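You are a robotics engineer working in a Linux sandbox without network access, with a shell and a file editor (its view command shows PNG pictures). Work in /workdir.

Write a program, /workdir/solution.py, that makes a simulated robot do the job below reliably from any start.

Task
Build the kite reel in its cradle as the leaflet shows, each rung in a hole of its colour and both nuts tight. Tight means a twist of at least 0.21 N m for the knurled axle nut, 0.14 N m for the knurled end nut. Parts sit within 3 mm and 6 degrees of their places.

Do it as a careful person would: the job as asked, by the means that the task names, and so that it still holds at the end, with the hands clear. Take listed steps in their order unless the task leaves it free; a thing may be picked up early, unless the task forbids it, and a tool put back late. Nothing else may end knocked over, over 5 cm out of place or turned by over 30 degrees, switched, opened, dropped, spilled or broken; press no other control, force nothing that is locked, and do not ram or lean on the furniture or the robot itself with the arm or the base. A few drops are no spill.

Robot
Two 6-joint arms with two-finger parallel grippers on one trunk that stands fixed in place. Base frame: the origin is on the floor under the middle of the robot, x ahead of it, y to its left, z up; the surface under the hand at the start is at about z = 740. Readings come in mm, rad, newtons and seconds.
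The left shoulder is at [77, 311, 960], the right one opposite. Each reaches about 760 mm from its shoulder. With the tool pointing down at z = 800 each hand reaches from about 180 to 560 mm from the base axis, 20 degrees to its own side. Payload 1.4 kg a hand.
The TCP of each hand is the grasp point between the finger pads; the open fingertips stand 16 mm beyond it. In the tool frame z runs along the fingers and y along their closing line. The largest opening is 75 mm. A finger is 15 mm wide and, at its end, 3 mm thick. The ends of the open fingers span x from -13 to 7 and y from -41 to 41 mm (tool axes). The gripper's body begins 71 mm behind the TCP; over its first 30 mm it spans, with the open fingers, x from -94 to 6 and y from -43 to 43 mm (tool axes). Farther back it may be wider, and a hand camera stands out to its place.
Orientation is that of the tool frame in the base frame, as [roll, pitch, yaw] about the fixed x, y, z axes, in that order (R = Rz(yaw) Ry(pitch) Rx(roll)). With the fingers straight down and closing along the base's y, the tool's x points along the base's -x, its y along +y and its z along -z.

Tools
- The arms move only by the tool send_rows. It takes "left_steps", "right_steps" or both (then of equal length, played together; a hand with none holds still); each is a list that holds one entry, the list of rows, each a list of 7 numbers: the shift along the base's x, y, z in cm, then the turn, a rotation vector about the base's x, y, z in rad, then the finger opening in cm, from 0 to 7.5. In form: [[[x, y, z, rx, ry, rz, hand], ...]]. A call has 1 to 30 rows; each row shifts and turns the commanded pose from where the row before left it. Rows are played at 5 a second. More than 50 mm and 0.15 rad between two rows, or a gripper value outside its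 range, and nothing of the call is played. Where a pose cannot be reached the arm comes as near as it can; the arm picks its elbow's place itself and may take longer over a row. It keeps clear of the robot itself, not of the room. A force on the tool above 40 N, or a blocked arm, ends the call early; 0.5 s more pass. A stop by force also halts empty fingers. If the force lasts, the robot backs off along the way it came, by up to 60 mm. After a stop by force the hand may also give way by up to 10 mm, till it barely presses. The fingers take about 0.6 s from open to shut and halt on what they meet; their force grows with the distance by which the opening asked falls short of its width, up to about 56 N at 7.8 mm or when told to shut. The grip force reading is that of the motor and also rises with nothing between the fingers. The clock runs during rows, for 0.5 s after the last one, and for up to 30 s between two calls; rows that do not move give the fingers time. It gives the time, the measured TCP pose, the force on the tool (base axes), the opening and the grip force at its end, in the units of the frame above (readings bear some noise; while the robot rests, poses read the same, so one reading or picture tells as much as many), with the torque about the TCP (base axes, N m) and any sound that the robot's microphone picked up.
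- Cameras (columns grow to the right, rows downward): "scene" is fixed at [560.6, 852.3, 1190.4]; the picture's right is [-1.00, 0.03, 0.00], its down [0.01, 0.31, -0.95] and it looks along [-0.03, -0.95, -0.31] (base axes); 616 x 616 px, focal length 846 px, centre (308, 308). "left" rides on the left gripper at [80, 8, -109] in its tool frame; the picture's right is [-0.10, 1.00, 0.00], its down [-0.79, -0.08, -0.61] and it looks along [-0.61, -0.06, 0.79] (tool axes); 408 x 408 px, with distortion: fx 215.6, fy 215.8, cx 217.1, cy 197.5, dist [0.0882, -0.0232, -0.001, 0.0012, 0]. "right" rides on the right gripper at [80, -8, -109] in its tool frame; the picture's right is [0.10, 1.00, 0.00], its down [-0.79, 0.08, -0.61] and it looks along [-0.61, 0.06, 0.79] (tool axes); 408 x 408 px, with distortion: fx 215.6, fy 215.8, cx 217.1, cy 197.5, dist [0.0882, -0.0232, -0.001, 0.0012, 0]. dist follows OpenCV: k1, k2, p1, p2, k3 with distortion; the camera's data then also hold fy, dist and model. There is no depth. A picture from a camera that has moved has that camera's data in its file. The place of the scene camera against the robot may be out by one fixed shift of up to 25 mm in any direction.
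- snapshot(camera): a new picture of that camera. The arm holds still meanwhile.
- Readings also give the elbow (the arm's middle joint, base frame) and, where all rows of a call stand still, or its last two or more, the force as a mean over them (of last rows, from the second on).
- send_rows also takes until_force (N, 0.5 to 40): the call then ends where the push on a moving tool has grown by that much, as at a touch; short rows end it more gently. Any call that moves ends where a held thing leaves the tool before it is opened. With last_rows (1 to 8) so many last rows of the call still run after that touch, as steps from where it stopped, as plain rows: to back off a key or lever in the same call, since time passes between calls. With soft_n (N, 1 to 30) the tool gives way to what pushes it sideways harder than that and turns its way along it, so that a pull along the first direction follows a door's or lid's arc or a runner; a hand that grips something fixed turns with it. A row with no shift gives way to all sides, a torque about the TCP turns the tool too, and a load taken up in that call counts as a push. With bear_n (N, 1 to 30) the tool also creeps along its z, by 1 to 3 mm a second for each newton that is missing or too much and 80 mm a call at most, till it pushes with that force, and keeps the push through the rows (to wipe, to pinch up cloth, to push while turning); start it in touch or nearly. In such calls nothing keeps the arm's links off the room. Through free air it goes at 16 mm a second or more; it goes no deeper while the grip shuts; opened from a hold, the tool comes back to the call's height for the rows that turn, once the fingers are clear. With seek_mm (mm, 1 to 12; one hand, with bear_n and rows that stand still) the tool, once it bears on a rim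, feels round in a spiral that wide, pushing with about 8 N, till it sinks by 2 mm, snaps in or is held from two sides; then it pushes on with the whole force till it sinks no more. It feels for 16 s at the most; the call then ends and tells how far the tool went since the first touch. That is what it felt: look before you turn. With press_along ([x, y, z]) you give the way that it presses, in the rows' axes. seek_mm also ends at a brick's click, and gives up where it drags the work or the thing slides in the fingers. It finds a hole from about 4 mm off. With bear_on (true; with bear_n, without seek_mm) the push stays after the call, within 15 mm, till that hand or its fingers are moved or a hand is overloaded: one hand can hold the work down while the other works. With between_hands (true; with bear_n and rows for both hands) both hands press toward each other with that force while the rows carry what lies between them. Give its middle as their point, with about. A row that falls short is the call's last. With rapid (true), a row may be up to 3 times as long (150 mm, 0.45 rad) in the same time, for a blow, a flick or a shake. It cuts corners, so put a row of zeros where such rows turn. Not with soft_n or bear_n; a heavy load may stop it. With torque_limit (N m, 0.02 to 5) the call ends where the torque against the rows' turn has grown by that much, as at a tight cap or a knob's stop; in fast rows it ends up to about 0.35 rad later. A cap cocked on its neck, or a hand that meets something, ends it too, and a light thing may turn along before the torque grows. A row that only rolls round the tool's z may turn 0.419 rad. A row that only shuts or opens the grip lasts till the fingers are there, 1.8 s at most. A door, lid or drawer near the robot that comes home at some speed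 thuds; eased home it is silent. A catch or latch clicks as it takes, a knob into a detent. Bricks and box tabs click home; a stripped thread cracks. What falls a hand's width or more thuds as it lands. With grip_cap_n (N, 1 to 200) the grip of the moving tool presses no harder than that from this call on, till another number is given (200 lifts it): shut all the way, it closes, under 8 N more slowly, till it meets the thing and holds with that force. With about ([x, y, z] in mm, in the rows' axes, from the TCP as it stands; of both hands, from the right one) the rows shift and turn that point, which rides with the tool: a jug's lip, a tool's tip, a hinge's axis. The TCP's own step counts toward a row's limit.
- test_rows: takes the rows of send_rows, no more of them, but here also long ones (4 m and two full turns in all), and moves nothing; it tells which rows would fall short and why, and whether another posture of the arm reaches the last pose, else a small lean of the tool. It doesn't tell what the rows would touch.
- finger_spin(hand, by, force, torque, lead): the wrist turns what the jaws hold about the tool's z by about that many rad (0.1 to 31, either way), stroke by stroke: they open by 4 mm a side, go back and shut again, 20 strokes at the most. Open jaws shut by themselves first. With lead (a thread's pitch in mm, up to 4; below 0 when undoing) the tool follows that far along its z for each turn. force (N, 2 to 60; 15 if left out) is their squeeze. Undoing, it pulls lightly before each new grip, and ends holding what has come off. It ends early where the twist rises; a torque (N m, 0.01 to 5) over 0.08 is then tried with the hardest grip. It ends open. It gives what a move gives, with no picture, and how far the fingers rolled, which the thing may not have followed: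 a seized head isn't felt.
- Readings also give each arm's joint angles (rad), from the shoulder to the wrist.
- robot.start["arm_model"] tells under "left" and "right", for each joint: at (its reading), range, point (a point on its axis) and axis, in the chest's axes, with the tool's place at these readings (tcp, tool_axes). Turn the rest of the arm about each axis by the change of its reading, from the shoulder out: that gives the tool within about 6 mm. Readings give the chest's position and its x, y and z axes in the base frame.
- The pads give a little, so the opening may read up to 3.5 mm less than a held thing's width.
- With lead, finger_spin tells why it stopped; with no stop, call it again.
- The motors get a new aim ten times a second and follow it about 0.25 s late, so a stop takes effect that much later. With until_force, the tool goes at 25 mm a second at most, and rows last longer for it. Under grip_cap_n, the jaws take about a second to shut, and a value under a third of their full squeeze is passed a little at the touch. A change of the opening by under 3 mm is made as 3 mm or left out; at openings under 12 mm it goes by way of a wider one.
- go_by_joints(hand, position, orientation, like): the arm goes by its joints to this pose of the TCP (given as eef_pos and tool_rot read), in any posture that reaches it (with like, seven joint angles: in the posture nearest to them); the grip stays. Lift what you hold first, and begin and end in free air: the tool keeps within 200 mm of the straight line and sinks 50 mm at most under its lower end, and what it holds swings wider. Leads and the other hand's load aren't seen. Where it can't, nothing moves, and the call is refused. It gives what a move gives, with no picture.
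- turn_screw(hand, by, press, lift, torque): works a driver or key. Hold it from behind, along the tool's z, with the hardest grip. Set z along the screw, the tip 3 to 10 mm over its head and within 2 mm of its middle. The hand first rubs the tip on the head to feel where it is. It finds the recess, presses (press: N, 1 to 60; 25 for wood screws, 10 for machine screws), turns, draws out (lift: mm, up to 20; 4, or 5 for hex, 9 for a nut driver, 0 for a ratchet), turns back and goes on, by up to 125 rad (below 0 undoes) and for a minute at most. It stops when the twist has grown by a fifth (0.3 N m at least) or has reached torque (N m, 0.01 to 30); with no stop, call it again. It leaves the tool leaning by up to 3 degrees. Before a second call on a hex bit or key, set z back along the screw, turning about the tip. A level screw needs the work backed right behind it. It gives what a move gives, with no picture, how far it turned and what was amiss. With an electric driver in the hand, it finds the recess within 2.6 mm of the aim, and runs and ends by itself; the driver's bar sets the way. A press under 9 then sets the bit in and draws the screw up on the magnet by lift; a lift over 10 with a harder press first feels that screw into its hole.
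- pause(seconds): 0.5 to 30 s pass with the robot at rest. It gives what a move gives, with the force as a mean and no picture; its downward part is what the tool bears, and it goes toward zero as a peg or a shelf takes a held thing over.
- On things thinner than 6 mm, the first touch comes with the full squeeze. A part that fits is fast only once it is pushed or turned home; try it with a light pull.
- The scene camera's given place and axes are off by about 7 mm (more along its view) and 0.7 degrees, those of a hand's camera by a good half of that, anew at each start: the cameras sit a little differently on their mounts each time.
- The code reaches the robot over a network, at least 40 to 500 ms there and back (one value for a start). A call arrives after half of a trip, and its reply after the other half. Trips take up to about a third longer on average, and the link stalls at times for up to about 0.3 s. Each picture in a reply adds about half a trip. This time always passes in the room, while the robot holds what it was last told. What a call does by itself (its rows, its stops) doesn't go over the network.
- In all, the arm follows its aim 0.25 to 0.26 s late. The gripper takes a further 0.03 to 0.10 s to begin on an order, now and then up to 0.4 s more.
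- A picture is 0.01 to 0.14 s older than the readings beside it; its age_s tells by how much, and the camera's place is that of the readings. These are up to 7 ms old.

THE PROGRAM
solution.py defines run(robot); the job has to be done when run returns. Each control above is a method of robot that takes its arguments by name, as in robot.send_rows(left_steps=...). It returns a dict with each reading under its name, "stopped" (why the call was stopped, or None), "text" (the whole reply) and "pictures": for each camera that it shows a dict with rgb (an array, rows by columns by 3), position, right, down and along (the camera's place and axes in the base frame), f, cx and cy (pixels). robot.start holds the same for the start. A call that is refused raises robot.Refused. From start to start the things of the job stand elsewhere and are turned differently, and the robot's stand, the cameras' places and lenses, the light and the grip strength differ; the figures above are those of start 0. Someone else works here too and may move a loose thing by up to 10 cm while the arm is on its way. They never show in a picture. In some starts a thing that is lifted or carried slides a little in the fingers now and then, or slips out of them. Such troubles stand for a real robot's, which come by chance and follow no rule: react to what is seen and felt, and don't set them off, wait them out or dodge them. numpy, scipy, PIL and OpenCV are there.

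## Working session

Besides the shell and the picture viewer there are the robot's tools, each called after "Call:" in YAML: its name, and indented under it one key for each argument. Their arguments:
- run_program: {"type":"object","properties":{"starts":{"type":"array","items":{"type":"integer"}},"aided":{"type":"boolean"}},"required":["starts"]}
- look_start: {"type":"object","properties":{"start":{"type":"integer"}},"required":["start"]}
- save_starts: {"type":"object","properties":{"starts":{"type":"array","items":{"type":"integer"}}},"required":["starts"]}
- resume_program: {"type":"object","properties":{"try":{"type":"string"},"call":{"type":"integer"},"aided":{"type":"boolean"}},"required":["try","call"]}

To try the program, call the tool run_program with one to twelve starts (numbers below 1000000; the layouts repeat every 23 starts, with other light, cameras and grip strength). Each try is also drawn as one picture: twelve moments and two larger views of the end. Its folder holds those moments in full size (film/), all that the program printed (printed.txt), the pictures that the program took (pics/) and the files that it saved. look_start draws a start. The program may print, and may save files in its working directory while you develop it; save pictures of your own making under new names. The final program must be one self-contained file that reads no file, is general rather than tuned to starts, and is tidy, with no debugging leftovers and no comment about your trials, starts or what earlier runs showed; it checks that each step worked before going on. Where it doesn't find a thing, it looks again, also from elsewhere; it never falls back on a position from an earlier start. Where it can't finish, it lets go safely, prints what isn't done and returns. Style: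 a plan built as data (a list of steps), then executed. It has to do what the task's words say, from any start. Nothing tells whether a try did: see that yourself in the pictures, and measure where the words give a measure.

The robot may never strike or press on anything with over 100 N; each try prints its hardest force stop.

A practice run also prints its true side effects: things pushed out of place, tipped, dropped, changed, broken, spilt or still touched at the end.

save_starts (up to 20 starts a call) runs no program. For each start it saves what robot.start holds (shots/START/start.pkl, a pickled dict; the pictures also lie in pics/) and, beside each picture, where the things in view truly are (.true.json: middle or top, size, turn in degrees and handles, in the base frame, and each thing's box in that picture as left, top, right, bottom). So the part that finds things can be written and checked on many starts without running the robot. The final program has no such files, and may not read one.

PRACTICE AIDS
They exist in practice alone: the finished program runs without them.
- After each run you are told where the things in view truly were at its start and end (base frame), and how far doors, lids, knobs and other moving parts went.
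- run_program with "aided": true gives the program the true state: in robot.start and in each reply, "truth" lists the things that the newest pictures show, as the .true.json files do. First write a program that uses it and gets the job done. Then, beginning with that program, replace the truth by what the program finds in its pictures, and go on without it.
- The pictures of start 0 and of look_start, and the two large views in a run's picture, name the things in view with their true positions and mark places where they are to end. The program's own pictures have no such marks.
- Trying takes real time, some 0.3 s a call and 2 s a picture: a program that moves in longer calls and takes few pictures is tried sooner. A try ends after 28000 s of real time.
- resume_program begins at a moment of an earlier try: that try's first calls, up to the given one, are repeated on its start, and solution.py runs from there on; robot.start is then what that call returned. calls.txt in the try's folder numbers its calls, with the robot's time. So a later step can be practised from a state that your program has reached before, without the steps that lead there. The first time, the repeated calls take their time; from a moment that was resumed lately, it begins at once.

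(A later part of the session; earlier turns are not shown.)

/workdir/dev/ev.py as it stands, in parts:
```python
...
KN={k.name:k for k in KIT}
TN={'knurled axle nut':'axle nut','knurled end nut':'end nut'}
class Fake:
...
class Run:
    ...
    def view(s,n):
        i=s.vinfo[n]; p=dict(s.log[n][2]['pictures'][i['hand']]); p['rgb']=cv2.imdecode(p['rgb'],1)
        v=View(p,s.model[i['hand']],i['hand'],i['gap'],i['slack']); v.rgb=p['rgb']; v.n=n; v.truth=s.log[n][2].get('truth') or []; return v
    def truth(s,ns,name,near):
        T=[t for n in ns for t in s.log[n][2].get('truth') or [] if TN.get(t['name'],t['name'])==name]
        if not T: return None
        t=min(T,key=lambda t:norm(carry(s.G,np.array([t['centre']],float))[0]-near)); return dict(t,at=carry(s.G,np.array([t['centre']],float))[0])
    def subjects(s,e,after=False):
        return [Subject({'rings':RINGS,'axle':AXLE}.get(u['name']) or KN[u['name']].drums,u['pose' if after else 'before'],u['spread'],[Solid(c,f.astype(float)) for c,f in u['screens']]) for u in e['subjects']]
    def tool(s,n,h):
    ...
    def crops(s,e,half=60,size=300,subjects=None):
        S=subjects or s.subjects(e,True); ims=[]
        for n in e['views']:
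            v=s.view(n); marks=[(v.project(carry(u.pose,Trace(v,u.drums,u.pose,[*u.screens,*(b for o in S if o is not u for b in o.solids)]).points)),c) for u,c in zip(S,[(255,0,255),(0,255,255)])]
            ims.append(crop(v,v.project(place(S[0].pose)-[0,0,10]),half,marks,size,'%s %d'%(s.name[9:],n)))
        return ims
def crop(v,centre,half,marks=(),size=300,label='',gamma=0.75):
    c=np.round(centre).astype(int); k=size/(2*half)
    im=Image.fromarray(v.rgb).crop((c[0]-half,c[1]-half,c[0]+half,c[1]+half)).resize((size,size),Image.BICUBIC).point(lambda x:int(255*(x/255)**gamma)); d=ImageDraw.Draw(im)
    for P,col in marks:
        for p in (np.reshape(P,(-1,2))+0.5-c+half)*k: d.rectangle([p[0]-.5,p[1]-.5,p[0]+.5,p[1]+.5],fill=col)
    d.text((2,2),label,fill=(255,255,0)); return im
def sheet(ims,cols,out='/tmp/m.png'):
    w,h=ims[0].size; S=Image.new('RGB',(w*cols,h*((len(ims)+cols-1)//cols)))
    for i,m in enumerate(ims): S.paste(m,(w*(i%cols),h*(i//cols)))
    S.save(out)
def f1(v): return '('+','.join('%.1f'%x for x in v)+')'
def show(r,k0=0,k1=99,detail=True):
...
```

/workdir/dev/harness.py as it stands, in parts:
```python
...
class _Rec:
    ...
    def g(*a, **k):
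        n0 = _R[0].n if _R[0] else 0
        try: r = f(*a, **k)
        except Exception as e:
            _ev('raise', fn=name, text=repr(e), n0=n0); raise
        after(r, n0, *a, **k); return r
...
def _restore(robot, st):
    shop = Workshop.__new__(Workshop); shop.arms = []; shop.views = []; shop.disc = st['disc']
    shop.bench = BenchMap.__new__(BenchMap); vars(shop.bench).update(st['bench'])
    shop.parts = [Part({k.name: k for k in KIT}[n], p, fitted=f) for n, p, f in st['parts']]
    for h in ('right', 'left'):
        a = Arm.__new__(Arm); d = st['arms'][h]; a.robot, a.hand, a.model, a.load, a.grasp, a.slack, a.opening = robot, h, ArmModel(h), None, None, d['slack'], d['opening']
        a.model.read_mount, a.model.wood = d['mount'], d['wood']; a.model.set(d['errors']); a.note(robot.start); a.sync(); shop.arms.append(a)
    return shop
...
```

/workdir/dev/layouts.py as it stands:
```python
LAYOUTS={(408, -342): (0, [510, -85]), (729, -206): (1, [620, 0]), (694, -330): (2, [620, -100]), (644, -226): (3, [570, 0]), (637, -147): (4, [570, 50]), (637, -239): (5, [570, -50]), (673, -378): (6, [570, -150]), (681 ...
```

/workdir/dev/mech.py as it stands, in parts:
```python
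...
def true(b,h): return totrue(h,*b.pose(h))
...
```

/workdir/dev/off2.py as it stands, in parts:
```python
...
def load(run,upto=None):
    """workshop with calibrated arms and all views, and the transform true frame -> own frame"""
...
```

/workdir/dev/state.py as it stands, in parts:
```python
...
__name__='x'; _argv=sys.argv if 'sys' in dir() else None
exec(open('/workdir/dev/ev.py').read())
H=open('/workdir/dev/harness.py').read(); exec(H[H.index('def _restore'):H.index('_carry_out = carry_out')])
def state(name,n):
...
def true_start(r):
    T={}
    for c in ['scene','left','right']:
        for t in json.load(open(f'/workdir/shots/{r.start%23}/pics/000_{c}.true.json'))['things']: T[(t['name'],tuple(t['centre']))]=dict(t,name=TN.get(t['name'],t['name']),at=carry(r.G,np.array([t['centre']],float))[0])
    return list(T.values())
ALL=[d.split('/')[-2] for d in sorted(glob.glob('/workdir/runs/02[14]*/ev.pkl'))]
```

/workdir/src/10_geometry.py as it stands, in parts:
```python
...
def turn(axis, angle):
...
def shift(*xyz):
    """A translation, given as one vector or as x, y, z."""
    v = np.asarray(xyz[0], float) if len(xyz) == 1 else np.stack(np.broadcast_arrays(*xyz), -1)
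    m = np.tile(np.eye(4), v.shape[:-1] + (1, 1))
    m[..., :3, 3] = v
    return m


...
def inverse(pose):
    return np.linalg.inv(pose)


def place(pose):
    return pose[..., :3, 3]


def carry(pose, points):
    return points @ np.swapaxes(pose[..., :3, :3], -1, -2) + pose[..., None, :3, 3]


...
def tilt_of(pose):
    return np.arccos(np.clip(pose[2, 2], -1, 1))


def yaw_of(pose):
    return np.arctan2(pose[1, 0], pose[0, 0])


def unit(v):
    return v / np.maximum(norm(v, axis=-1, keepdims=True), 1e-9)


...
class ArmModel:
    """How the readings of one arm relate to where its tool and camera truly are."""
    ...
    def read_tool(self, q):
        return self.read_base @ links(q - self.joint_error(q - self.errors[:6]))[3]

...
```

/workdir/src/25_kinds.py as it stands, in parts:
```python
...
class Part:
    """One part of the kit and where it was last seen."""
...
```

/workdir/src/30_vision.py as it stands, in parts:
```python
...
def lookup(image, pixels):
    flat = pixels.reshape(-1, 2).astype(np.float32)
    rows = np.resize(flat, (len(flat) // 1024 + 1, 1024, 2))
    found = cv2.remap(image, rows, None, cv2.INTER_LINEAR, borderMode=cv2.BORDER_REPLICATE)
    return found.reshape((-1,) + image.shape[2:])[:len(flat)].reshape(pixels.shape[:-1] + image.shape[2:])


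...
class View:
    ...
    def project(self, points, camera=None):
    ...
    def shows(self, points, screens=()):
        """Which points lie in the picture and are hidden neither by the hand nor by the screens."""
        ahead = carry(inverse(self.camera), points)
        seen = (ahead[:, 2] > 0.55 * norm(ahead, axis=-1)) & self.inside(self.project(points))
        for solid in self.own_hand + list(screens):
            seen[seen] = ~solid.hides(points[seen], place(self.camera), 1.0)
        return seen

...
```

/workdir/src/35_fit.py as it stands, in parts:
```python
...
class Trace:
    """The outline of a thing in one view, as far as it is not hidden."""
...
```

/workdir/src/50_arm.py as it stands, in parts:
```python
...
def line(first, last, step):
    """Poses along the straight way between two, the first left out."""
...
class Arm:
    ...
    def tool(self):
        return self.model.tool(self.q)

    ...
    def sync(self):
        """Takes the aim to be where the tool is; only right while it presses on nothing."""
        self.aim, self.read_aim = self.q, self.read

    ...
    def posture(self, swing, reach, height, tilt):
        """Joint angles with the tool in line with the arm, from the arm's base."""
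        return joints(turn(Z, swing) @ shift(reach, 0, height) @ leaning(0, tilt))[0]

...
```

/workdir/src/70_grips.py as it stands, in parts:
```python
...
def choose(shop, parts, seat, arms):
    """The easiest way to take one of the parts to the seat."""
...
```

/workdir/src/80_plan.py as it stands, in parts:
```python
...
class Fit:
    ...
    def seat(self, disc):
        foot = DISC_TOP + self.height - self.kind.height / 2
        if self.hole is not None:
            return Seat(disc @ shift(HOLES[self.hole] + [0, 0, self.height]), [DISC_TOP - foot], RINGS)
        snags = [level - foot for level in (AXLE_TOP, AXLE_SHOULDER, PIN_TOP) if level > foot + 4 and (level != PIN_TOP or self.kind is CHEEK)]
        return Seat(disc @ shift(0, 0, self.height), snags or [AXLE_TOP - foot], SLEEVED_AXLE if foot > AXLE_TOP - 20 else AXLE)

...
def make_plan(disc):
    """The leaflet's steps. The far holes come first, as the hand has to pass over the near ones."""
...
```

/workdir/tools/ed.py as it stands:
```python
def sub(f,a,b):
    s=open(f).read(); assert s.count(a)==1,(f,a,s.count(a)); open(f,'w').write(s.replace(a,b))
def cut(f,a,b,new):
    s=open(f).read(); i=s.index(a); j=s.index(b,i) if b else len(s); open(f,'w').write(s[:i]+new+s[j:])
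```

```bash
cd /workdir; cat > /tmp/c.py <<'E'
import sys; exec(open('/workdir/dev/state.py').read())
for name in ALL:
    r=Run(name); last={}; out=[]; T0=true_start(r); G=inverse(r.G)
    # jumps of unheld things in the truth
    for n in sorted(r.log):
        for t in r.log[n][2].get('truth') or []:
            c=np.array(t['centre']); nm=TN.get(t['name'],t['name'])
            if c[2]<790 and min(norm(c[:2]-u['centre'][:2]) for u in T0 if u['name']==nm)>6 and (nm,tuple((c/6).round())) not in last:
                last[nm,tuple((c/6).round())]=1; out.append((n,nm,c.tolist(),t['tilt']))
    print(name,out[:8])
r=Run('024_start44'); show(r,7,7); 
E=[e for e in r.ev if e['what']=='fit' and e['n']<=286][-2:]
r2=Run('024_start59'); show(r2,16,16)
E2=[e for e in r2.ev if e['what']=='fit' and e['n']<=609][-1:]
sheet([i for e in E for i in r.crops(e,80,400)]+[i for e in E2 for i in r2.crops(e,80,400)],4)
E
time python /tmp/c.py
```

```text
021_start31 []
021_start35 []
024_start39 []
024_start41 []
024_start44 []
024_start46 []
024_start49 []
024_start51 []
024_start53 []
024_start58 []
024_start59 [(607, 'end nut', [398.0, -224.0, 749.0], 0), (645, 'end nut', [396.0, -224.0, 779.0], 0)]
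024_start61 []
7@279 green rung in hole 1: R0.35(1.7,2.1,0.3) R0.08(5.2,0.1,0.3) !!take@286:Lost('the green rung is no longer where it was') STOCK@314[] R0.35(1.4,0.8,0.5) R0.51(1.1,0.8,2.0) |r gap12.6| L0.50/0.77 m1.3 t0/1 e(1.0,-1.3,-1.0) v-0.9 W-0.9 L0.49/0.55 m0.3 t1/1 e(0.4,0.1,-2.7) HOME S0.65(-1.1,-0.3,0.2) dz0.2 t0
16@605 end nut: R0.00(-9.3,59.5,0.5) !!take@609:Lost('the end nut is no longer where it was') STOCK@637[] R0.56(-0.3,1.2,-0.9) R0.55(1.1,0.4,-1.9) |r gap26.4| L0.70/0.66 m3.5 t0/1 e(-0.6,-0.8,0.2) L0.68/0.63 m1.1 t1/1 e(0.5,-3.3,-1.0) v4.3 v3.8 v3.8 W3.8 L0.69/0.68 m0.3 t1/0 e(-0.3,-1.9,-0.6) nothome L0.72/0.62 m1.4 t1/0 e(-0.2,-2.4,-0.4) v3.9 v0.6 W0.6 L0.69/0.63 m0.7 t1/0 e(0.7,-1.5,-0.4) HOME S0.64(2.3,1.5,-1.7) dz-1.7 t1
real	0m4.429s
user	0m4.135s
sys	0m0.358s
```

View /tmp/m.png

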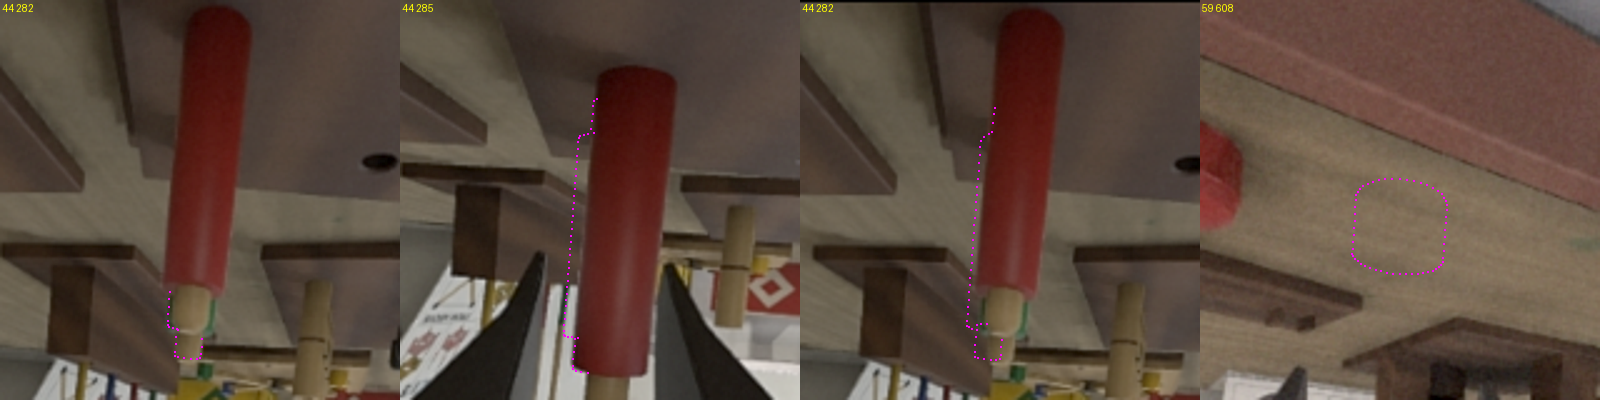

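```bash
cd /workdir; python - <<'E'
exec(open('/workdir/tools/ed.py').read())
sub('dev/ev.py',"{'rings':RINGS,'axle':AXLE}","{'rings':RINGS,'axle':AXLE,'?':SLEEVED_AXLE}")
E
cat > /tmp/c.py <<'E'
import sys; exec(open('/workdir/dev/state.py').read())
ims=[]
for name in ALL:
    r=Run(name)
    for nm in('nylon washer','end nut'):
        E=[e for e in r.ev if e['what']=='fit' and e['fn']=='locate_load' and e['subjects'][0]['name']==nm]
        if not E: continue
        seen=[]
        for e in E:
            if e['views'] in seen: continue
            seen.append(e['views'])
            if len(seen)>(2 if r.start==39 else 1): break
            c=r.crops(e,44,266)
            for k,im in enumerate(c): ImageDraw.Draw(im).text((2,14),' '.join('%.2f/%d'%(u['support'][k,1],u['support'][k,0]) for u in e['subjects']),fill=(255,255,0))
            ims+=c
sheet(ims,6)
E
time python /tmp/c.py
```

```text
real	0m2.831s
user	0m2.772s
sys	0m0.252s
```

View /tmp/m.png

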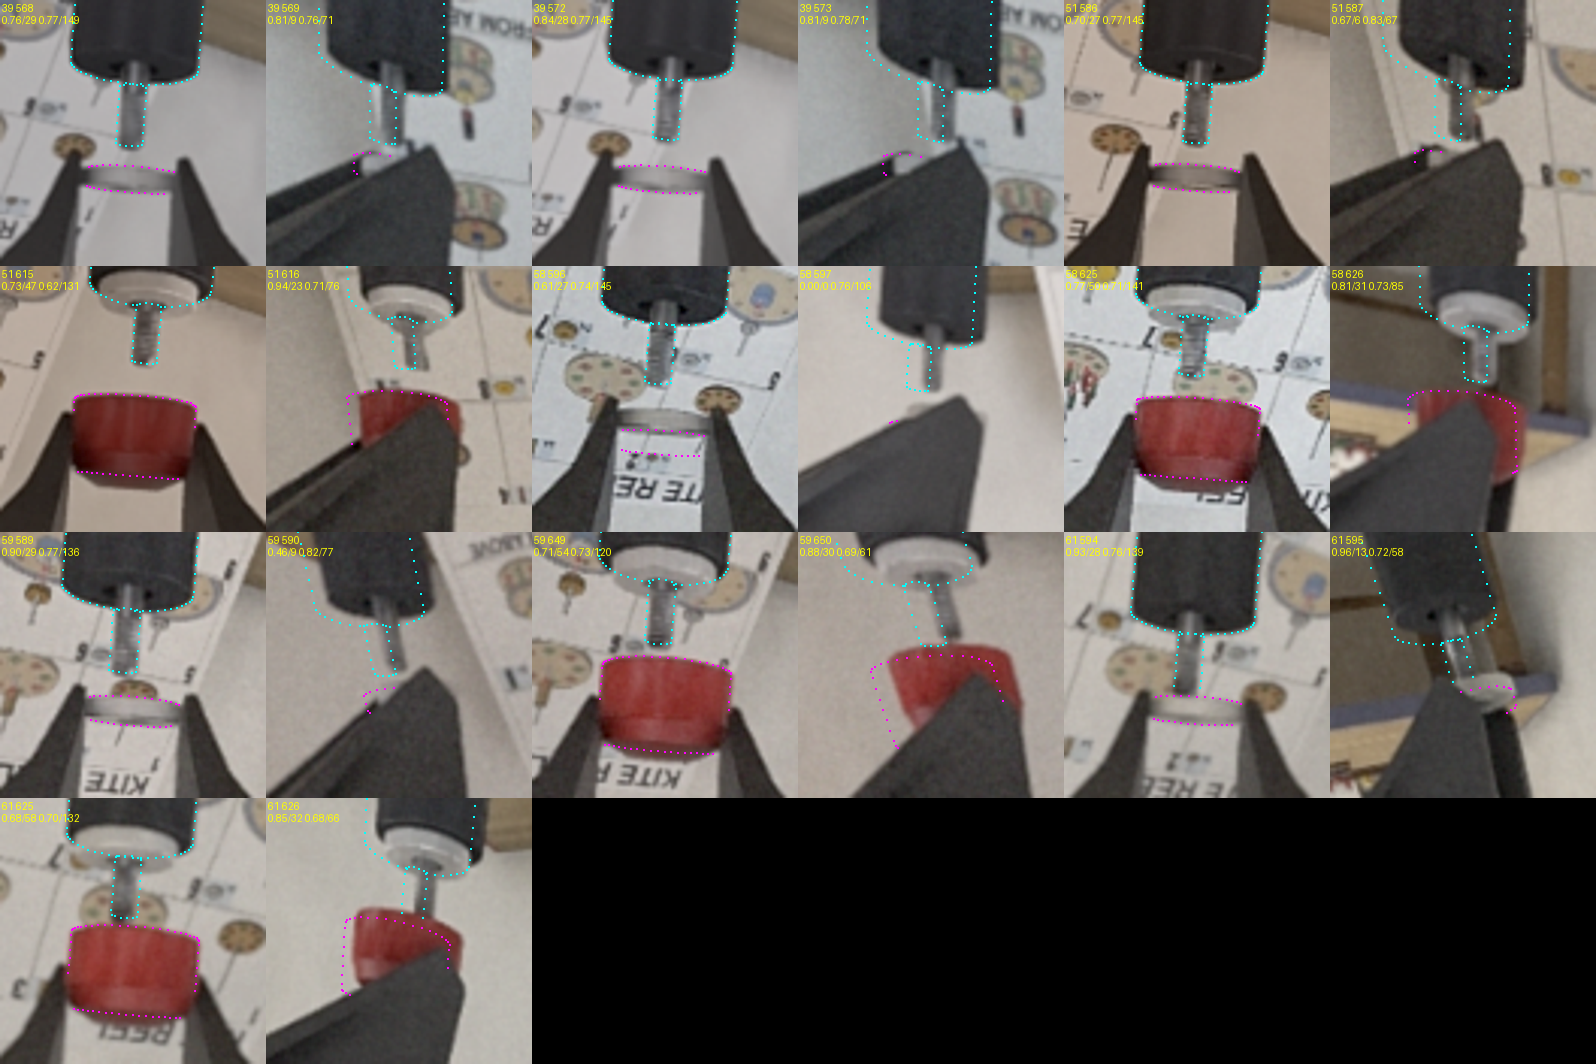

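```bash
cd /workdir; cat > /tmp/c.py <<'E'
import sys; exec(open('/workdir/dev/state.py').read())
for name in('024_start39','024_start58','024_start51','024_start59','024_start61'):
    r=Run(name); print(name); seen=[]
    for e in r.ev:
        if not r.ck[15][0]<=e['n']<=r.ck.get(16,[9999])[0]: continue
        if e['what']=='fit' and e['fn']=='locate_load':
            u,m=e['subjects']; t=r.truth(e['views'],'nylon washer',place(u['pose'])); s=r.truth(e['views'],'rubber sleeve',place(u['pose']))
            h=r.vinfo[e['views'][0]]['hand']; T=r.tool(e['views'][0],h); R=turn(Z,-np.arctan2(T[1,2],T[0,2]))[:3,:3]
            est=place(u['pose'])-place(m['pose']@shift(0,0,181))
            print(' ',e['views'],'est',f1(R@est),'true',f1(R@(t['at']-s['at']-[0,0,51])) if t and s else None,t and t['tilt'],'tilt %.0f'%np.degrees(tilt_of(u['pose'])),'sc %.2f'%u['score'],'grasp',f1(R@(place(u['pose'])-place(T))),'marks',f1(R@(place(m['pose'])-place(r.ck[15][1]['disc']))))
        elif e['what']=='work_in': print('    W %.1f'%e['left'])
E
time python /tmp/c.py | head -90
```

```text
024_start39
  [568, 569] est (4.2,1.5,7.3) true (4.2,0.7,7.0) 1 tilt 1 sc 0.66 grasp (7.3,-0.3,-9.8) marks (-1.9,-0.8,0.0)
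  [572, 573] est (0.3,0.4,9.5) true (0.8,-0.6,9.0) 1 tilt 1 sc 0.70 grasp (7.4,0.6,-9.8) marks (-1.9,-1.9,0.2)
    W 10.7
  [584, 585] est (0.9,1.2,9.0) true (0.6,0.8,13.0) 2 tilt 5 sc 0.31 grasp (7.9,-0.7,-13.8) marks (-1.7,-3.1,-0.4)
  [584, 585] est (2.1,1.5,7.9) true (0.6,0.8,13.0) 2 tilt 1 sc 0.34 grasp (9.0,-0.4,-14.7) marks (-1.8,-3.2,-0.3)
  [584, 585] est (0.8,1.2,17.7) true (0.6,0.8,13.0) 2 tilt 0 sc 0.36 grasp (7.8,-0.7,-5.0) marks (-1.7,-3.1,-0.4)
  [584, 585] est (-5.6,1.3,8.7) true (0.6,0.8,13.0) 2 tilt 1 sc 0.30 grasp (1.5,-0.6,-14.1) marks (-1.6,-3.1,-0.4)
  [584, 585] est (4.8,1.1,8.2) true (0.6,0.8,13.0) 2 tilt 4 sc 0.39 grasp (11.9,-0.8,-14.6) marks (-1.6,-3.1,-0.4)
  [584, 585] est (0.2,1.9,12.8) true (0.6,0.8,13.0) 2 tilt 10 sc 0.59 grasp (7.2,-0.0,-9.9) marks (-1.7,-3.1,-0.4)
  [584, 585] est (1.0,1.5,9.2) true (0.6,0.8,13.0) 2 tilt 13 sc 0.28 grasp (8.0,-0.4,-13.5) marks (-1.7,-3.1,-0.4)
  [584, 585] est (0.1,1.1,8.8) true (0.6,0.8,13.0) 2 tilt 9 sc 0.31 grasp (7.2,-0.8,-14.1) marks (-1.6,-3.1,-0.5)
  [584, 585] est (3.8,1.3,9.7) true (0.6,0.8,13.0) 2 tilt 19 sc 0.28 grasp (10.7,-0.6,-13.0) marks (-1.8,-3.2,-0.3)
  [588, 589] est (-0.8,-1.5,8.7) true (-0.1,-3.6,9.0) 6 tilt 1 sc 0.52 grasp (8.3,2.1,-9.0) marks (-1.9,-1.6,-0.4)
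    W 12.6
  [600, 601] est (0.6,2.0,10.3) true (2.2,-0.3,11.0) 6 tilt 1 sc 0.53 grasp (7.2,0.9,-9.3) marks (-2.3,-2.5,-0.2)
    W 12.9
  [611, 612] est (1.8,-2.2,9.4) true (3.8,-5.1,10.0) 6 tilt 1 sc 0.62 grasp (7.1,1.9,-8.9) marks (-2.3,-0.7,-0.2)
  [615, 616] est (-1.1,2.2,9.3) true (0.8,-0.6,10.0) 6 tilt 1 sc 0.58 grasp (7.2,1.5,-9.1) marks (-2.1,-1.0,-0.5)
    W 12.1
  [627, 628] est (0.1,3.0,9.3) true (2.2,-0.3,10.0) 6 tilt 1 sc 0.56 grasp (7.2,2.3,-8.8) marks (-1.9,-1.8,-0.1)
  [631, 632] est (-1.4,-1.3,9.8) true (0.8,-4.2,10.0) 6 tilt 1 sc 0.58 grasp (7.3,1.5,-8.8) marks (-1.7,-2.8,-0.6)
    W 13.0
  [643, 644] est (0.8,-3.3,9.5) true (2.7,-6.7,10.0) 6 tilt 1 sc 0.64 grasp (7.6,1.6,-8.8) marks (-1.8,-1.6,-0.2)
  [647, 648] est (0.1,0.6,10.0) true (1.9,-2.5,11.0) 6 tilt 1 sc 0.62 grasp (6.8,1.3,-8.7) marks (-2.1,-1.3,-0.5)
    W 12.6
  [658, 659] est (1.2,0.6,8.5) true (3.3,-2.2,9.0) 6 tilt 1 sc 0.62 grasp (7.3,2.3,-8.6) marks (-1.7,-1.0,-0.2)
    W 13.0
024_start58
  [596, 597] est (3.7,2.3,13.1) true (5.3,2.5,9.0) 1 tilt 1 sc 0.47 grasp (6.1,-0.9,-6.0) marks (-1.9,-2.8,-0.2)
  [596, 597] est (4.9,2.4,7.5) true (5.3,2.5,9.0) 1 tilt 4 sc 0.39 grasp (7.3,-0.8,-11.7) marks (-1.9,-2.8,-0.2)
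  [596, 597] est (3.7,2.3,13.6) true (5.3,2.5,9.0) 1 tilt 2 sc 0.57 grasp (6.0,-0.9,-5.5) marks (-2.0,-2.8,-0.2)
  [596, 597] est (1.9,4.2,-3.2) true (5.3,2.5,9.0) 1 tilt 1 sc 0.23 grasp (4.1,0.9,-22.3) marks (-2.0,-2.8,-0.2)
  [596, 597] est (7.3,2.5,8.1) true (5.3,2.5,9.0) 1 tilt 1 sc 0.45 grasp (9.7,-0.7,-11.0) marks (-1.9,-2.8,-0.2)
  [596, 597] est (3.2,2.3,13.3) true (5.3,2.5,9.0) 1 tilt 8 sc 0.60 grasp (5.6,-0.9,-5.8) marks (-1.9,-2.8,-0.2)
  [596, 597] est (5.0,1.9,7.5) true (5.3,2.5,9.0) 1 tilt 7 sc 0.39 grasp (7.3,-1.3,-11.6) marks (-1.9,-2.8,-0.2)
  [596, 597] est (3.9,2.1,6.7) true (5.3,2.5,9.0) 1 tilt 12 sc 0.38 grasp (6.3,-1.1,-12.5) marks (-1.9,-2.8,-0.2)
  [596, 597] est (4.2,2.7,6.9) true (5.3,2.5,9.0) 1 tilt 11 sc 0.29 grasp (6.6,-0.5,-12.3) marks (-1.9,-2.8,-0.2)
  [600, 601] est (-0.2,-0.6,7.2) true (2.2,-0.3,4.0) 6 tilt 1 sc 0.64 grasp (6.6,0.7,-5.7) marks (-2.2,-2.5,0.2)
    W 0.8
024_start51
  [586, 587] est (3.8,0.7,7.9) true (4.0,1.4,8.0) 1 tilt 1 sc 0.58 grasp (8.0,-1.0,-8.3) marks (-0.8,0.8,0.1)
  [590, 591] est (0.6,0.5,10.8) true (0.4,0.9,11.0) 1 tilt 1 sc 0.54 grasp (8.5,0.8,-8.3) marks (-0.6,0.5,0.5)
    W -1.3
024_start59
  [589, 590] est (3.3,2.6,8.2) true (3.4,3.8,8.0) 1 tilt 0 sc 0.63 grasp (7.6,-0.5,-9.5) marks (-0.7,-1.4,0.5)
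  [593, 594] est (-0.0,0.1,9.2) true (-0.9,0.5,9.0) 1 tilt 0 sc 0.68 grasp (8.4,1.1,-8.3) marks (-0.6,-1.1,0.1)
    W -0.7
024_start61
  [594, 595] est (2.2,2.4,3.9) true (0.9,3.0,4.0) 2 tilt 1 sc 0.81 grasp (9.0,-0.4,-11.0) marks (-0.6,-0.7,0.6)
  [598, 599] est (-0.6,0.4,11.5) true (-0.8,0.6,11.0) 2 tilt 0 sc 0.74 grasp (8.4,1.7,-11.0) marks (-1.0,-1.5,-0.2)
    W -1.0
real	0m2.068s
user	0m1.891s
sys	0m0.264s
```

```bash
cd /workdir; cat > /tmp/c.py <<'E'
import sys; exec(open('/workdir/dev/state.py').read())
r=Run('024_start39'); ims=[]; seen=[]
for e in r.ev:
    if e['what']=='fit' and e['fn']=='locate_load' and e['views'][0] in(572,584,588,600,627,647) and e['views'] not in seen:
        seen.append(e['views']); S=r.subjects(e,True)
        for n in e['views']:
            v=r.view(n); marks=[(v.project(carry(u.pose,Trace(v,u.drums,u.pose,u.screens).points))[::2],c) for u,c in zip(S,[(255,0,255),(0,255,255)])]
            ims.append(crop(v,v.project(place(S[0].pose)-[0,0,10]),34,marks if n==e['views'][0] else [],400,str(n)))
        print([(t['name'],t['centre'],t['tilt']) for n in e['views'][:1] for t in r.log[n][2]['truth'] if t['centre'][2]>860])
sheet(ims,4)
E
time python /tmp/c.py | head -90
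```

```text
[('steel washer', [569.0, 50.0, 867.0], 0), ('finger guard', [569.0, 50.0, 885.0], 0), ('rubber sleeve', [570.0, 50.0, 923.0], 0), ('nylon washer', [571.0, 50.0, 983.0], 1), ('knurled axle nut', [570.0, 50.0, 876.0], 0)]
[('steel washer', [570.0, 50.0, 867.0], 0), ('finger guard', [569.0, 50.0, 885.0], 0), ('rubber sleeve', [570.0, 50.0, 923.0], 0), ('nylon washer', [570.0, 51.0, 987.0], 2), ('knurled axle nut', [570.0, 50.0, 876.0], 0)]
[('steel washer', [570.0, 50.0, 867.0], 0), ('finger guard', [569.0, 50.0, 885.0], 0), ('rubber sleeve', [570.0, 50.0, 923.0], 0), ('nylon washer', [572.0, 47.0, 983.0], 6), ('knurled axle nut', [570.0, 50.0, 876.0], 0)]
[('steel washer', [570.0, 50.0, 867.0], 0), ('finger guard', [570.0, 50.0, 885.0], 0), ('rubber sleeve', [570.0, 50.0, 923.0], 0), ('nylon washer', [572.0, 51.0, 985.0], 6), ('knurled axle nut', [570.0, 50.0, 876.0], 0)]
[('steel washer', [570.0, 51.0, 867.0], 0), ('finger guard', [570.0, 50.0, 885.0], 0), ('rubber sleeve', [570.0, 50.0, 923.0], 0), ('nylon washer', [572.0, 51.0, 984.0], 6), ('knurled axle nut', [570.0, 50.0, 876.0], 0)]
[('steel washer', [570.0, 51.0, 867.0], 0), ('finger guard', [570.0, 50.0, 885.0], 0), ('rubber sleeve', [570.0, 50.0, 923.0], 0), ('nylon washer', [573.0, 49.0, 985.0], 6), ('knurled axle nut', [570.0, 50.0, 876.0], 0)]
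real	0m2.133s
user	0m2.194s
sys	0m0.125s
```

View /tmp/m.png

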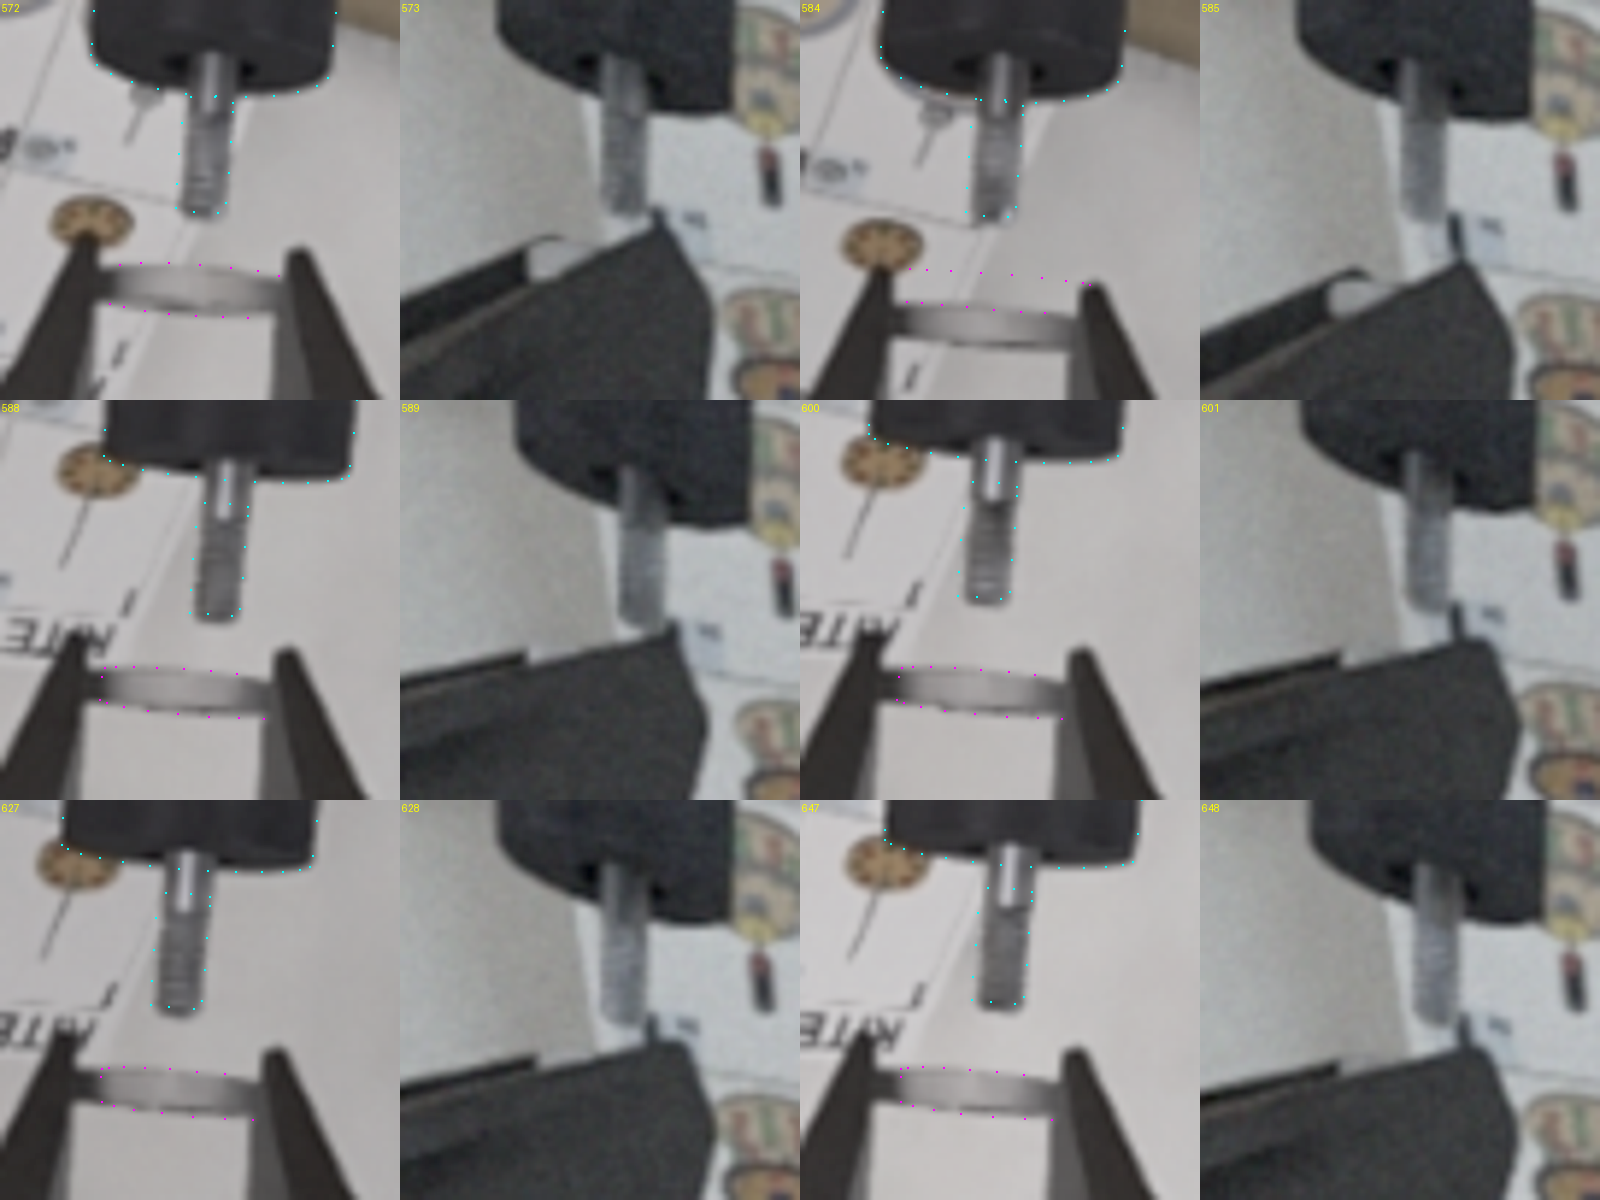

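```bash
cd /workdir; cat > /tmp/t.py <<'E'
import sys; exec(open('/workdir/dev/state.py').read())
for name in sys.argv[1:]:
  for name in [d.split('/')[-2] for d in sorted(glob.glob('/workdir/runs/%s*/ev.pkl'%name))]:
    r=Run(name)
    for e in r.ev:
        if e['what']!='tighten': continue
        out=[]; last=None
        for n in range(e['n0'],e['n']+1):
            nm,kw,rep=r.log[n]
            if nm!='send_rows': continue
            h=[k for k in kw if 'steps' in k][0][:-6]
            if 'torque_limit' in kw:
                rows=np.array(kw[h+'_steps'][0]); a=Rotation.from_euler('xyz',last[h+'_tool_rot']); b=Rotation.from_euler('xyz',rep[h+'_tool_rot'])
                out.append('%d/%d%s:%.2f>%.2f f%d'%(-np.degrees((b*a.inv()).as_rotvec()[2]),-np.degrees(rows[:,5].sum()),'S' if rep['stopped'] else '',last[h+'_moment'][2],rep[h+'_moment'][2],rep[h+'_finger_force']))
            last=rep
        print(name[4:],h,e['ok'],len(out),' '.join(out[:2]),'...',' | '.join(out[-6:]))
E
python /tmp/t.py 024; python - <<'E'
import pickle
L=pickle.load(open('/workdir/runs/024_start51/log.pkl','rb'))
for n,(a,kw,rep) in L.items():
    if rep.get('stopped') and 'torque_limit' in kw: print(n,rep['stopped']); last=rep
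print(last['text'])
E
```

```text
start39 left True 22 104/104:-0.03>0.09 f51 104/104:0.01>0.05 f50 ... 104/104:0.02>0.06 f51 | 104/104:-0.05>0.07 f51 | 104/104:-0.01>0.07 f50 | 104/104:0.00>0.07 f50 | 93/104S:-0.05>-0.08 f50 | 6/104S:0.04>-0.04 f51
start51 right True 22 104/105:-0.01>0.07 f53 105/105:0.04>0.08 f53 ... 104/105:0.04>0.05 f53 | 104/105:0.01>0.02 f54 | 104/105:-0.03>0.05 f54 | 104/105:0.03>0.11 f54 | 96/105S:-0.01>-0.03 f54 | 9/105S:0.02>-0.23 f54
start51 right True 22 104/105:0.08>0.04 f34 104/105:0.05>0.06 f36 ... 104/105:-0.01>0.08 f34 | 104/105:0.01>0.06 f34 | 104/105:0.00>0.01 f36 | 104/105:0.01>0.06 f35 | 82/105S:0.01>-0.07 f36 | 8/105S:0.01>-0.12 f33
start58 left True 22 104/104:0.05>0.06 f44 105/104:-0.02>0.05 f45 ... 105/104:0.07>0.01 f45 | 105/104:0.01>-0.02 f45 | 104/104:0.00>0.11 f44 | 104/104:0.06>0.04 f45 | 75/104S:0.04>-0.11 f45 | 4/104S:-0.07>-0.06 f44
start58 left True 22 104/104:-0.02>0.06 f33 104/104:-0.04>0.04 f33 ... 104/104:-0.03>0.06 f32 | 104/104:-0.06>0.06 f34 | 104/104:0.00>0.06 f34 | 105/104:-0.05>0.06 f33 | 62/104S:-0.01>-0.11 f33 | 3/104S:0.06>-0.16 f33
start59 right True 22 104/104:0.02>0.08 f45 104/104:-0.01>0.03 f46 ... 104/104:-0.03>0.06 f46 | 104/104:0.02>0.06 f45 | 104/104:-0.02>0.04 f45 | 104/104:-0.02>0.06 f45 | 83/104S:0.02>-0.05 f46 | 12/104S:0.11>-0.05 f43
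start59 right True 22 104/104:0.04>0.07 f34 103/104:0.04>0.06 f34 ... 104/104:-0.01>0.05 f33 | 104/104:0.02>0.06 f33 | 104/104:-0.02>0.06 f34 | 104/104:-0.10>0.07 f33 | 66/104S:-0.01>-0.18 f34 | 3/104S:0.00>-0.26 f35
start61 right True 23 104/104:-0.03>0.05 f45 104/104:0.00>0.04 f46 ... 12/104S:0.03>-0.06 f44 | 103/104:0.00>0.04 f47 | 103/104:-0.01>0.08 f45 | 103/104:0.03>0.04 f46 | 73/104S:0.01>-0.08 f46 | 11/104S:0.09>-0.06 f43
start61 right True 26 89/89:-0.04>0.04 f34 89/89:0.01>0.08 f34 ... 89/89:0.00>0.05 f34 | 89/89:0.06>0.08 f35 | 89/89:-0.03>0.04 f34 | 88/89:-0.02>0.13 f35 | 22/89S:0.03>-0.05 f34 | 4/89S:0.02>-0.02 f33
497 stopped in row 14 (right hand): the torque grew by the amount asked; the commanded pose is now the measured one
499 stopped in row 3 (right hand): the torque grew by the amount asked; the commanded pose is now the measured one
681 stopped in row 12 (right hand): the torque grew by the amount asked; the commanded pose is now the measured one
683 stopped in row 3 (right hand): the torque grew by the amount asked; the commanded pose is now the measured one
clock: 1484.3
left_eef_pos: [287.3, 298.8, 1026.5]
left_tool_rot: [-3.115, 0.279, -3.11]
left_force: [0.7, -0.2, -0.1]
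left_moment: [-0.03, 0.0, 0.0]
left_finger_gap: 0.0
left_finger_force: 0.1
left_joint angles: [-0.014, -0.241, 0.0, 1.838, 1.264, 1.548, 0.016]
left_elbow: [17.0, 299.0, 1215.9]
right_eef_pos: [565.1, -58.4, 981.9]
right_tool_rot: [3.058, 1.199, -2.061]
right_force: [-3.2, 0.3, 0.0]
right_moment: [0.03, -0.08, -0.12]
right_finger_gap: 26.4
right_finger_force: 33.2
right_joint angles: [0.244, 0.557, 0.0, 1.499, 0.089, 0.73, -0.415]
right_elbow: [215.2, -261.0, 1184.0]
right joints allow a turn about the tool's z of: [2.443, -1.571]
chest position: [-0.1, 0.0, 959.9]
chest axes: [[1.0, 0.0, 0.0], [0.0, 1.0, 0.0], [0.0, 0.0, 1.0]]
stopped in row 3 (right hand): the torque grew by the amount asked; the commanded pose is now the measured one
```

```bash
cd /workdir; cat > /tmp/c.py <<'E'
import sys; exec(open('/workdir/dev/state.py').read())
for name in ALL:
    r=Run(name); T=true_start(r); M=r.ck[0][1]['bench']; out=[]
    for c in cv2.findContours(M['ours'],cv2.RETR_EXTERNAL,cv2.CHAIN_APPROX_NONE)[0]:
        P=GRID[c[:,0,1],c[:,0,0]]
        for nm in('steel washer','finger guard','rung'):
            U=[t for t in T if nm in t['name']]; at=np.mean([t['at'] for t in U],0)
            if norm((P.mean(0)-at)[:2])<(30 if nm=='rung' else 110) and cv2.pointPolygonTest(P[:,:2].astype('f4'),tuple(map(float,at[:2])),True)>-12:
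                L=carry(inverse(shift(at)@turn(Z,rad(U[0]['yaw']))),P); out.append('%s x%.0f..%.0f y%.0f..%.0f'%(nm[:5],L[:,0].min(),L[:,0].max(),L[:,1].min(),L[:,1].max()))
    print(name[4:],r.start%23,' | '.join(sorted(out)))
r=Run('024_start51'); shop=_restore(Fake(r.log[0][2]),r.ck[0][1]); V=[r.view(n) for n in r.vinfo if n<70]; T={t['name']:t for t in true_start(r)}; ims=[]
for nm in('finger guard','steel washer','red rung'):
  for z in(748,):
    U=[t for t in true_start(r) if nm.split()[-1] in t['name']] if 'rung' in nm else [T[nm]]; at=np.mean([t['at'] for t in U],0)
    F=shift(at[0],at[1],z)@turn(Z,rad(U[0]['yaw'])); g=np.stack(np.meshgrid(np.arange(-200,200,.5),np.arange(-70,70,.5)),-1); P=carry(F,np.dstack([g,0*g[...,0]]))
    v=max(V,key=lambda v:v.shows(P[::40,::40].reshape(-1,3)).mean()*unit(place(v.camera)-at)[2]**2/norm(place(v.camera)-at))
    im=Image.fromarray(np.clip(lookup(v.colour,v.project(P))*1.5,0,255).astype('u1')); d=ImageDraw.Draw(im)
    for x in range(0,800,40): d.line([x,0,x,6],fill=(255,255,0)); d.text((x,8),str(x//2-200))
    for y in range(0,280,40): d.line([0,y,6,y],fill=(255,255,0)); d.text((8,y),str(y//2-70))
    ims.append(im)
sheet(ims,2)
E
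python /tmp/c.py
```

```text
start31 8 finge x-141..38 y-44..37 | rung x-92..96 y-53..51 | steel x-23..176 y-39..38
start35 12 finge x-142..37 y-45..35 | rung x-89..95 y-53..50 | steel x-28..174 y-40..36
start39 16 finge x-140..39 y-44..34 | rung x-87..93 y-48..48 | steel x-27..173 y-41..36
start41 18 finge x-145..35 y-45..34 | rung x-93..93 y-54..51 | steel x-24..173 y-38..36
start44 21 finge x-142..36 y-45..35 | rung x-92..95 y-52..52 | steel x-26..172 y-39..36
start46 0 finge x-145..41 y-49..41 | rung x-91..94 y-55..52 | steel x-26..177 y-39..40
start49 3 finge x-143..39 y-46..38 | rung x-86..95 y-51..53 | steel x-28..173 y-39..38
start51 5 finge x-147..39 y-47..38 | rung x-90..88 y-53..50 | steel x-24..174 y-39..39
start53 7 finge x-143..38 y-43..35 | rung x-90..95 y-53..51 | steel x-26..173 y-38..38
start58 12 finge x-142..40 y-43..37 | rung x-89..97 y-52..50 | steel x-29..175 y-41..36
start59 13 finge x-142..39 y-46..37 | rung x-89..96 y-54..50 | steel x-26..175 y-41..38
start61 15 finge x-142..36 y-45..34 | rung x-91..98 y-53..53 | steel x-25..176 y-39..39
```

View /tmp/m.png

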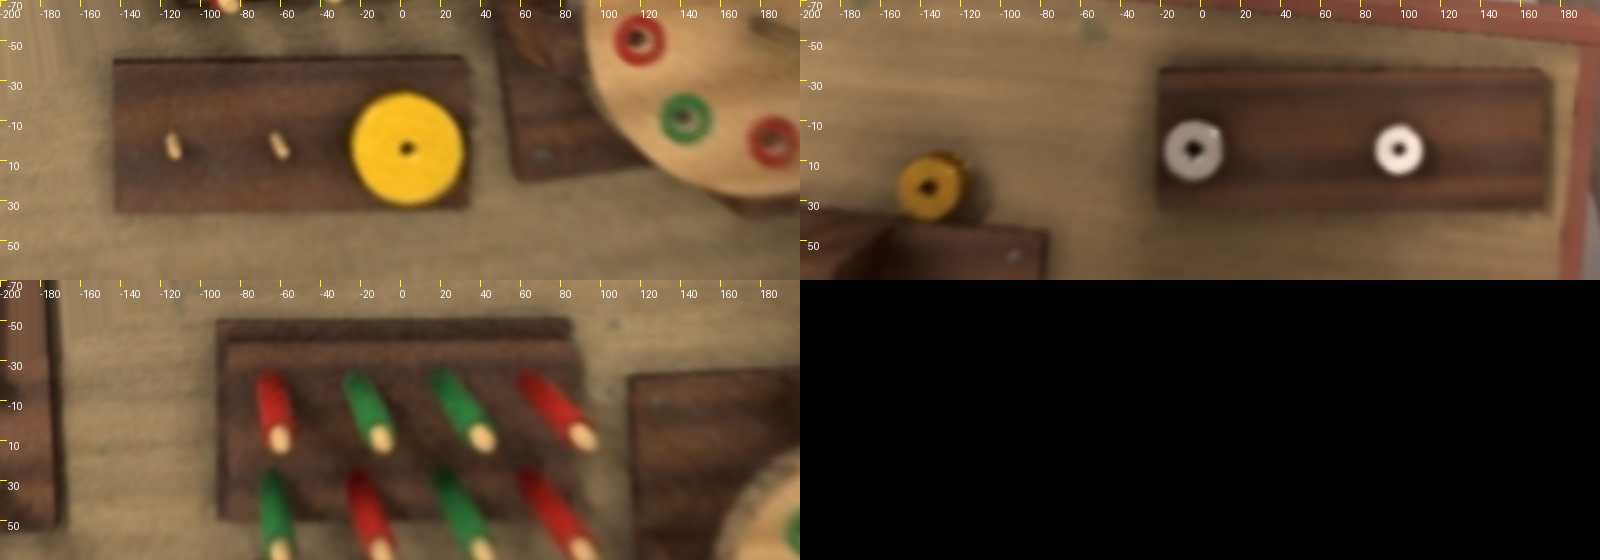

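```bash
cd /workdir; cat > dev/synth.py <<'E'
import sys; exec(open('/workdir/dev/state.py').read())
_R=Run('024_start51')
def synth(lay,dx=0.0):
    n,st=_R.ck[0]
    while 'left_eef_pos' not in _R.log[n][2]: n-=1
    shop=_restore(Fake(_R.log[n][2]),st)
    for a in shop.arms:
        e=ArmModel.EXPECTED.copy(); e[6]=dx; e[3]+=rad(dx/4); a.model.set(e); a.read=a.model.read_tool(a.posture(-SIDE[a.hand]*PARKED[0],*PARKED[1:])); a.sync()
    xy=[v[1] for v in LAYOUTS.values() if v[0]==lay][0]; shop.disc=shift(xy[0],xy[1],DISC_TOP)@turn(Z,rad(-45) if lay==0 else 0)
    T={}
    for c in ['scene','left','right']:
        for t in json.load(open(f'/workdir/shots/{lay}/pics/000_{c}.true.json'))['things']: T[(t['name'],tuple(t['centre']))]=dict(t,name=TN.get(t['name'],t['name']))
    T=list(T.values()); M=shop.bench; M.ours=0*M.ours; M.theirs=0*M.theirs; M.reel=place(shop.disc); M.cradle=np.abs(carry(inverse(shop.disc),GRID)[...,:2]).max(-1)<CRADLE_HALF
    F={}
    for nm,(x0,x1,y0,y1) in{'finger guard':(-143,38,-45,37),'steel washer':(-26,174,-40,38),'rung':(-91,95,-53,51)}.items():
        U=[t for t in T if nm in t['name']]; F[nm]=shift(np.mean([t['centre'] for t in U],0))@turn(Z,rad(U[0]['yaw'])); L=carry(inverse(F[nm]),GRID)
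        M.ours[(L[...,0]>x0)&(L[...,0]<x1)&(L[...,1]>y0)&(L[...,1]<y1)]=1
    shop.parts=[]
    for t in T:
        P=shift(t['centre'])@turn(Z,rad(t['yaw']))
        if t['tilt']:
            L=place(inverse(F['steel washer'])@P); d=np.array([np.clip(L[0],-16,164),np.clip(L[1],-28,28)]); a=np.arctan2(*(L[:2]-d)[::-1])+yaw_of(F['steel washer'])
            P=shift(t['centre'])@turn(Z,a)@turn(Y,rad(t['tilt']))
        shop.parts.append(Part(KN[t['name']],P))
    bare=(GRID[...,0]>345)&(GRID[...,1]>-440)&(GRID[...,1]<xy[1]+400)&((GRID[...,0]<xy[0]+175)|(GRID[...,1]>xy[1]+130))&(M.ours==0)&~M.cradle
    M.bare=bare; M.room=CELL*cv2.distanceTransform(bare.astype(np.uint8),cv2.DIST_L2,5)
    return shop
def advance(shop,kind):
    """seats all parts that come before that kind"""
    for st in make_plan(shop.disc):
        if isinstance(st,Fit):
            p=next(p for p in shop.parts if p.kind is st.kind and not p.fitted)
            if st.kind is kind: return p,st.seat(shop.disc)
            p.pose=st.seat(shop.disc).pose; p.fitted=True
E
cat > /tmp/c.py <<'E'
exec(open('/workdir/dev/synth.py').read())
for lay in range(int(sys.argv[1]),23,2):
  for dx in(-10,8):
    w=synth(lay,dx); out=[]
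    for st in make_plan(w.disc):
        if isinstance(st,Fit):
            parts=[p for p in w.parts if p.kind is st.kind and not p.fitted]; seat=st.seat(w.disc)
            c=choose(w,parts,seat,w.arms); p=c.part or parts[0]
            if not c.arm: out.append(st.kind.name[:4]+':NONE')
            elif c.cost>14: out.append('%s:%.0f'%(st.kind.name[:4],c.cost))
            p.pose=seat.pose; p.fitted=True
    print(lay,dx,' '.join(out),flush=True)
E
(python /tmp/c.py 0 > /tmp/o0.txt & python /tmp/c.py 1 > /tmp/o1.txt; wait); sort -n /tmp/o0.txt /tmp/o1.txt
```

```text
Still running in the background as job /tmp/bash_jobs.1000/9ff10db80879 (pid 8897).
```

```bash
cat /tmp/bash_jobs.1000/9ff10db80879/stdout; cat /tmp/bash_jobs.1000/9ff10db80879/stderr | tail
```

```text
0 -10 
0 8 
1 -10 
1 8 
2 -10 fing:NONE rubb:NONE
2 8 rubb:NONE
3 -10 axle:NONE
3 8 
4 -10 axle:NONE
4 8 axle:NONE
5 -10 fing:NONE
5 8 
6 -10 axle:NONE
6 8 axle:NONE
7 -10 
7 8 
8 -10 
8 8 
9 -10 rubb:NONE
9 8 
10 -10 
10 8 
11 -10 axle:NONE
11 8 axle:NONE
12 -10 
12 8 
13 -10 
13 8 
14 -10 fing:NONE
14 8 
15 -10 
15 8 
16 -10 
16 8 
17 -10 axle:NONE fing:NONE
17 8 axle:NONE fing:NONE
18 -10 fing:NONE
18 8 
19 -10 rubb:NONE
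19 8 rubb:14
20 -10 fing:NONE
20 8 fing:NONE
21 -10 
21 8 
22 -10 
22 8 
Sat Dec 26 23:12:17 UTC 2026
```

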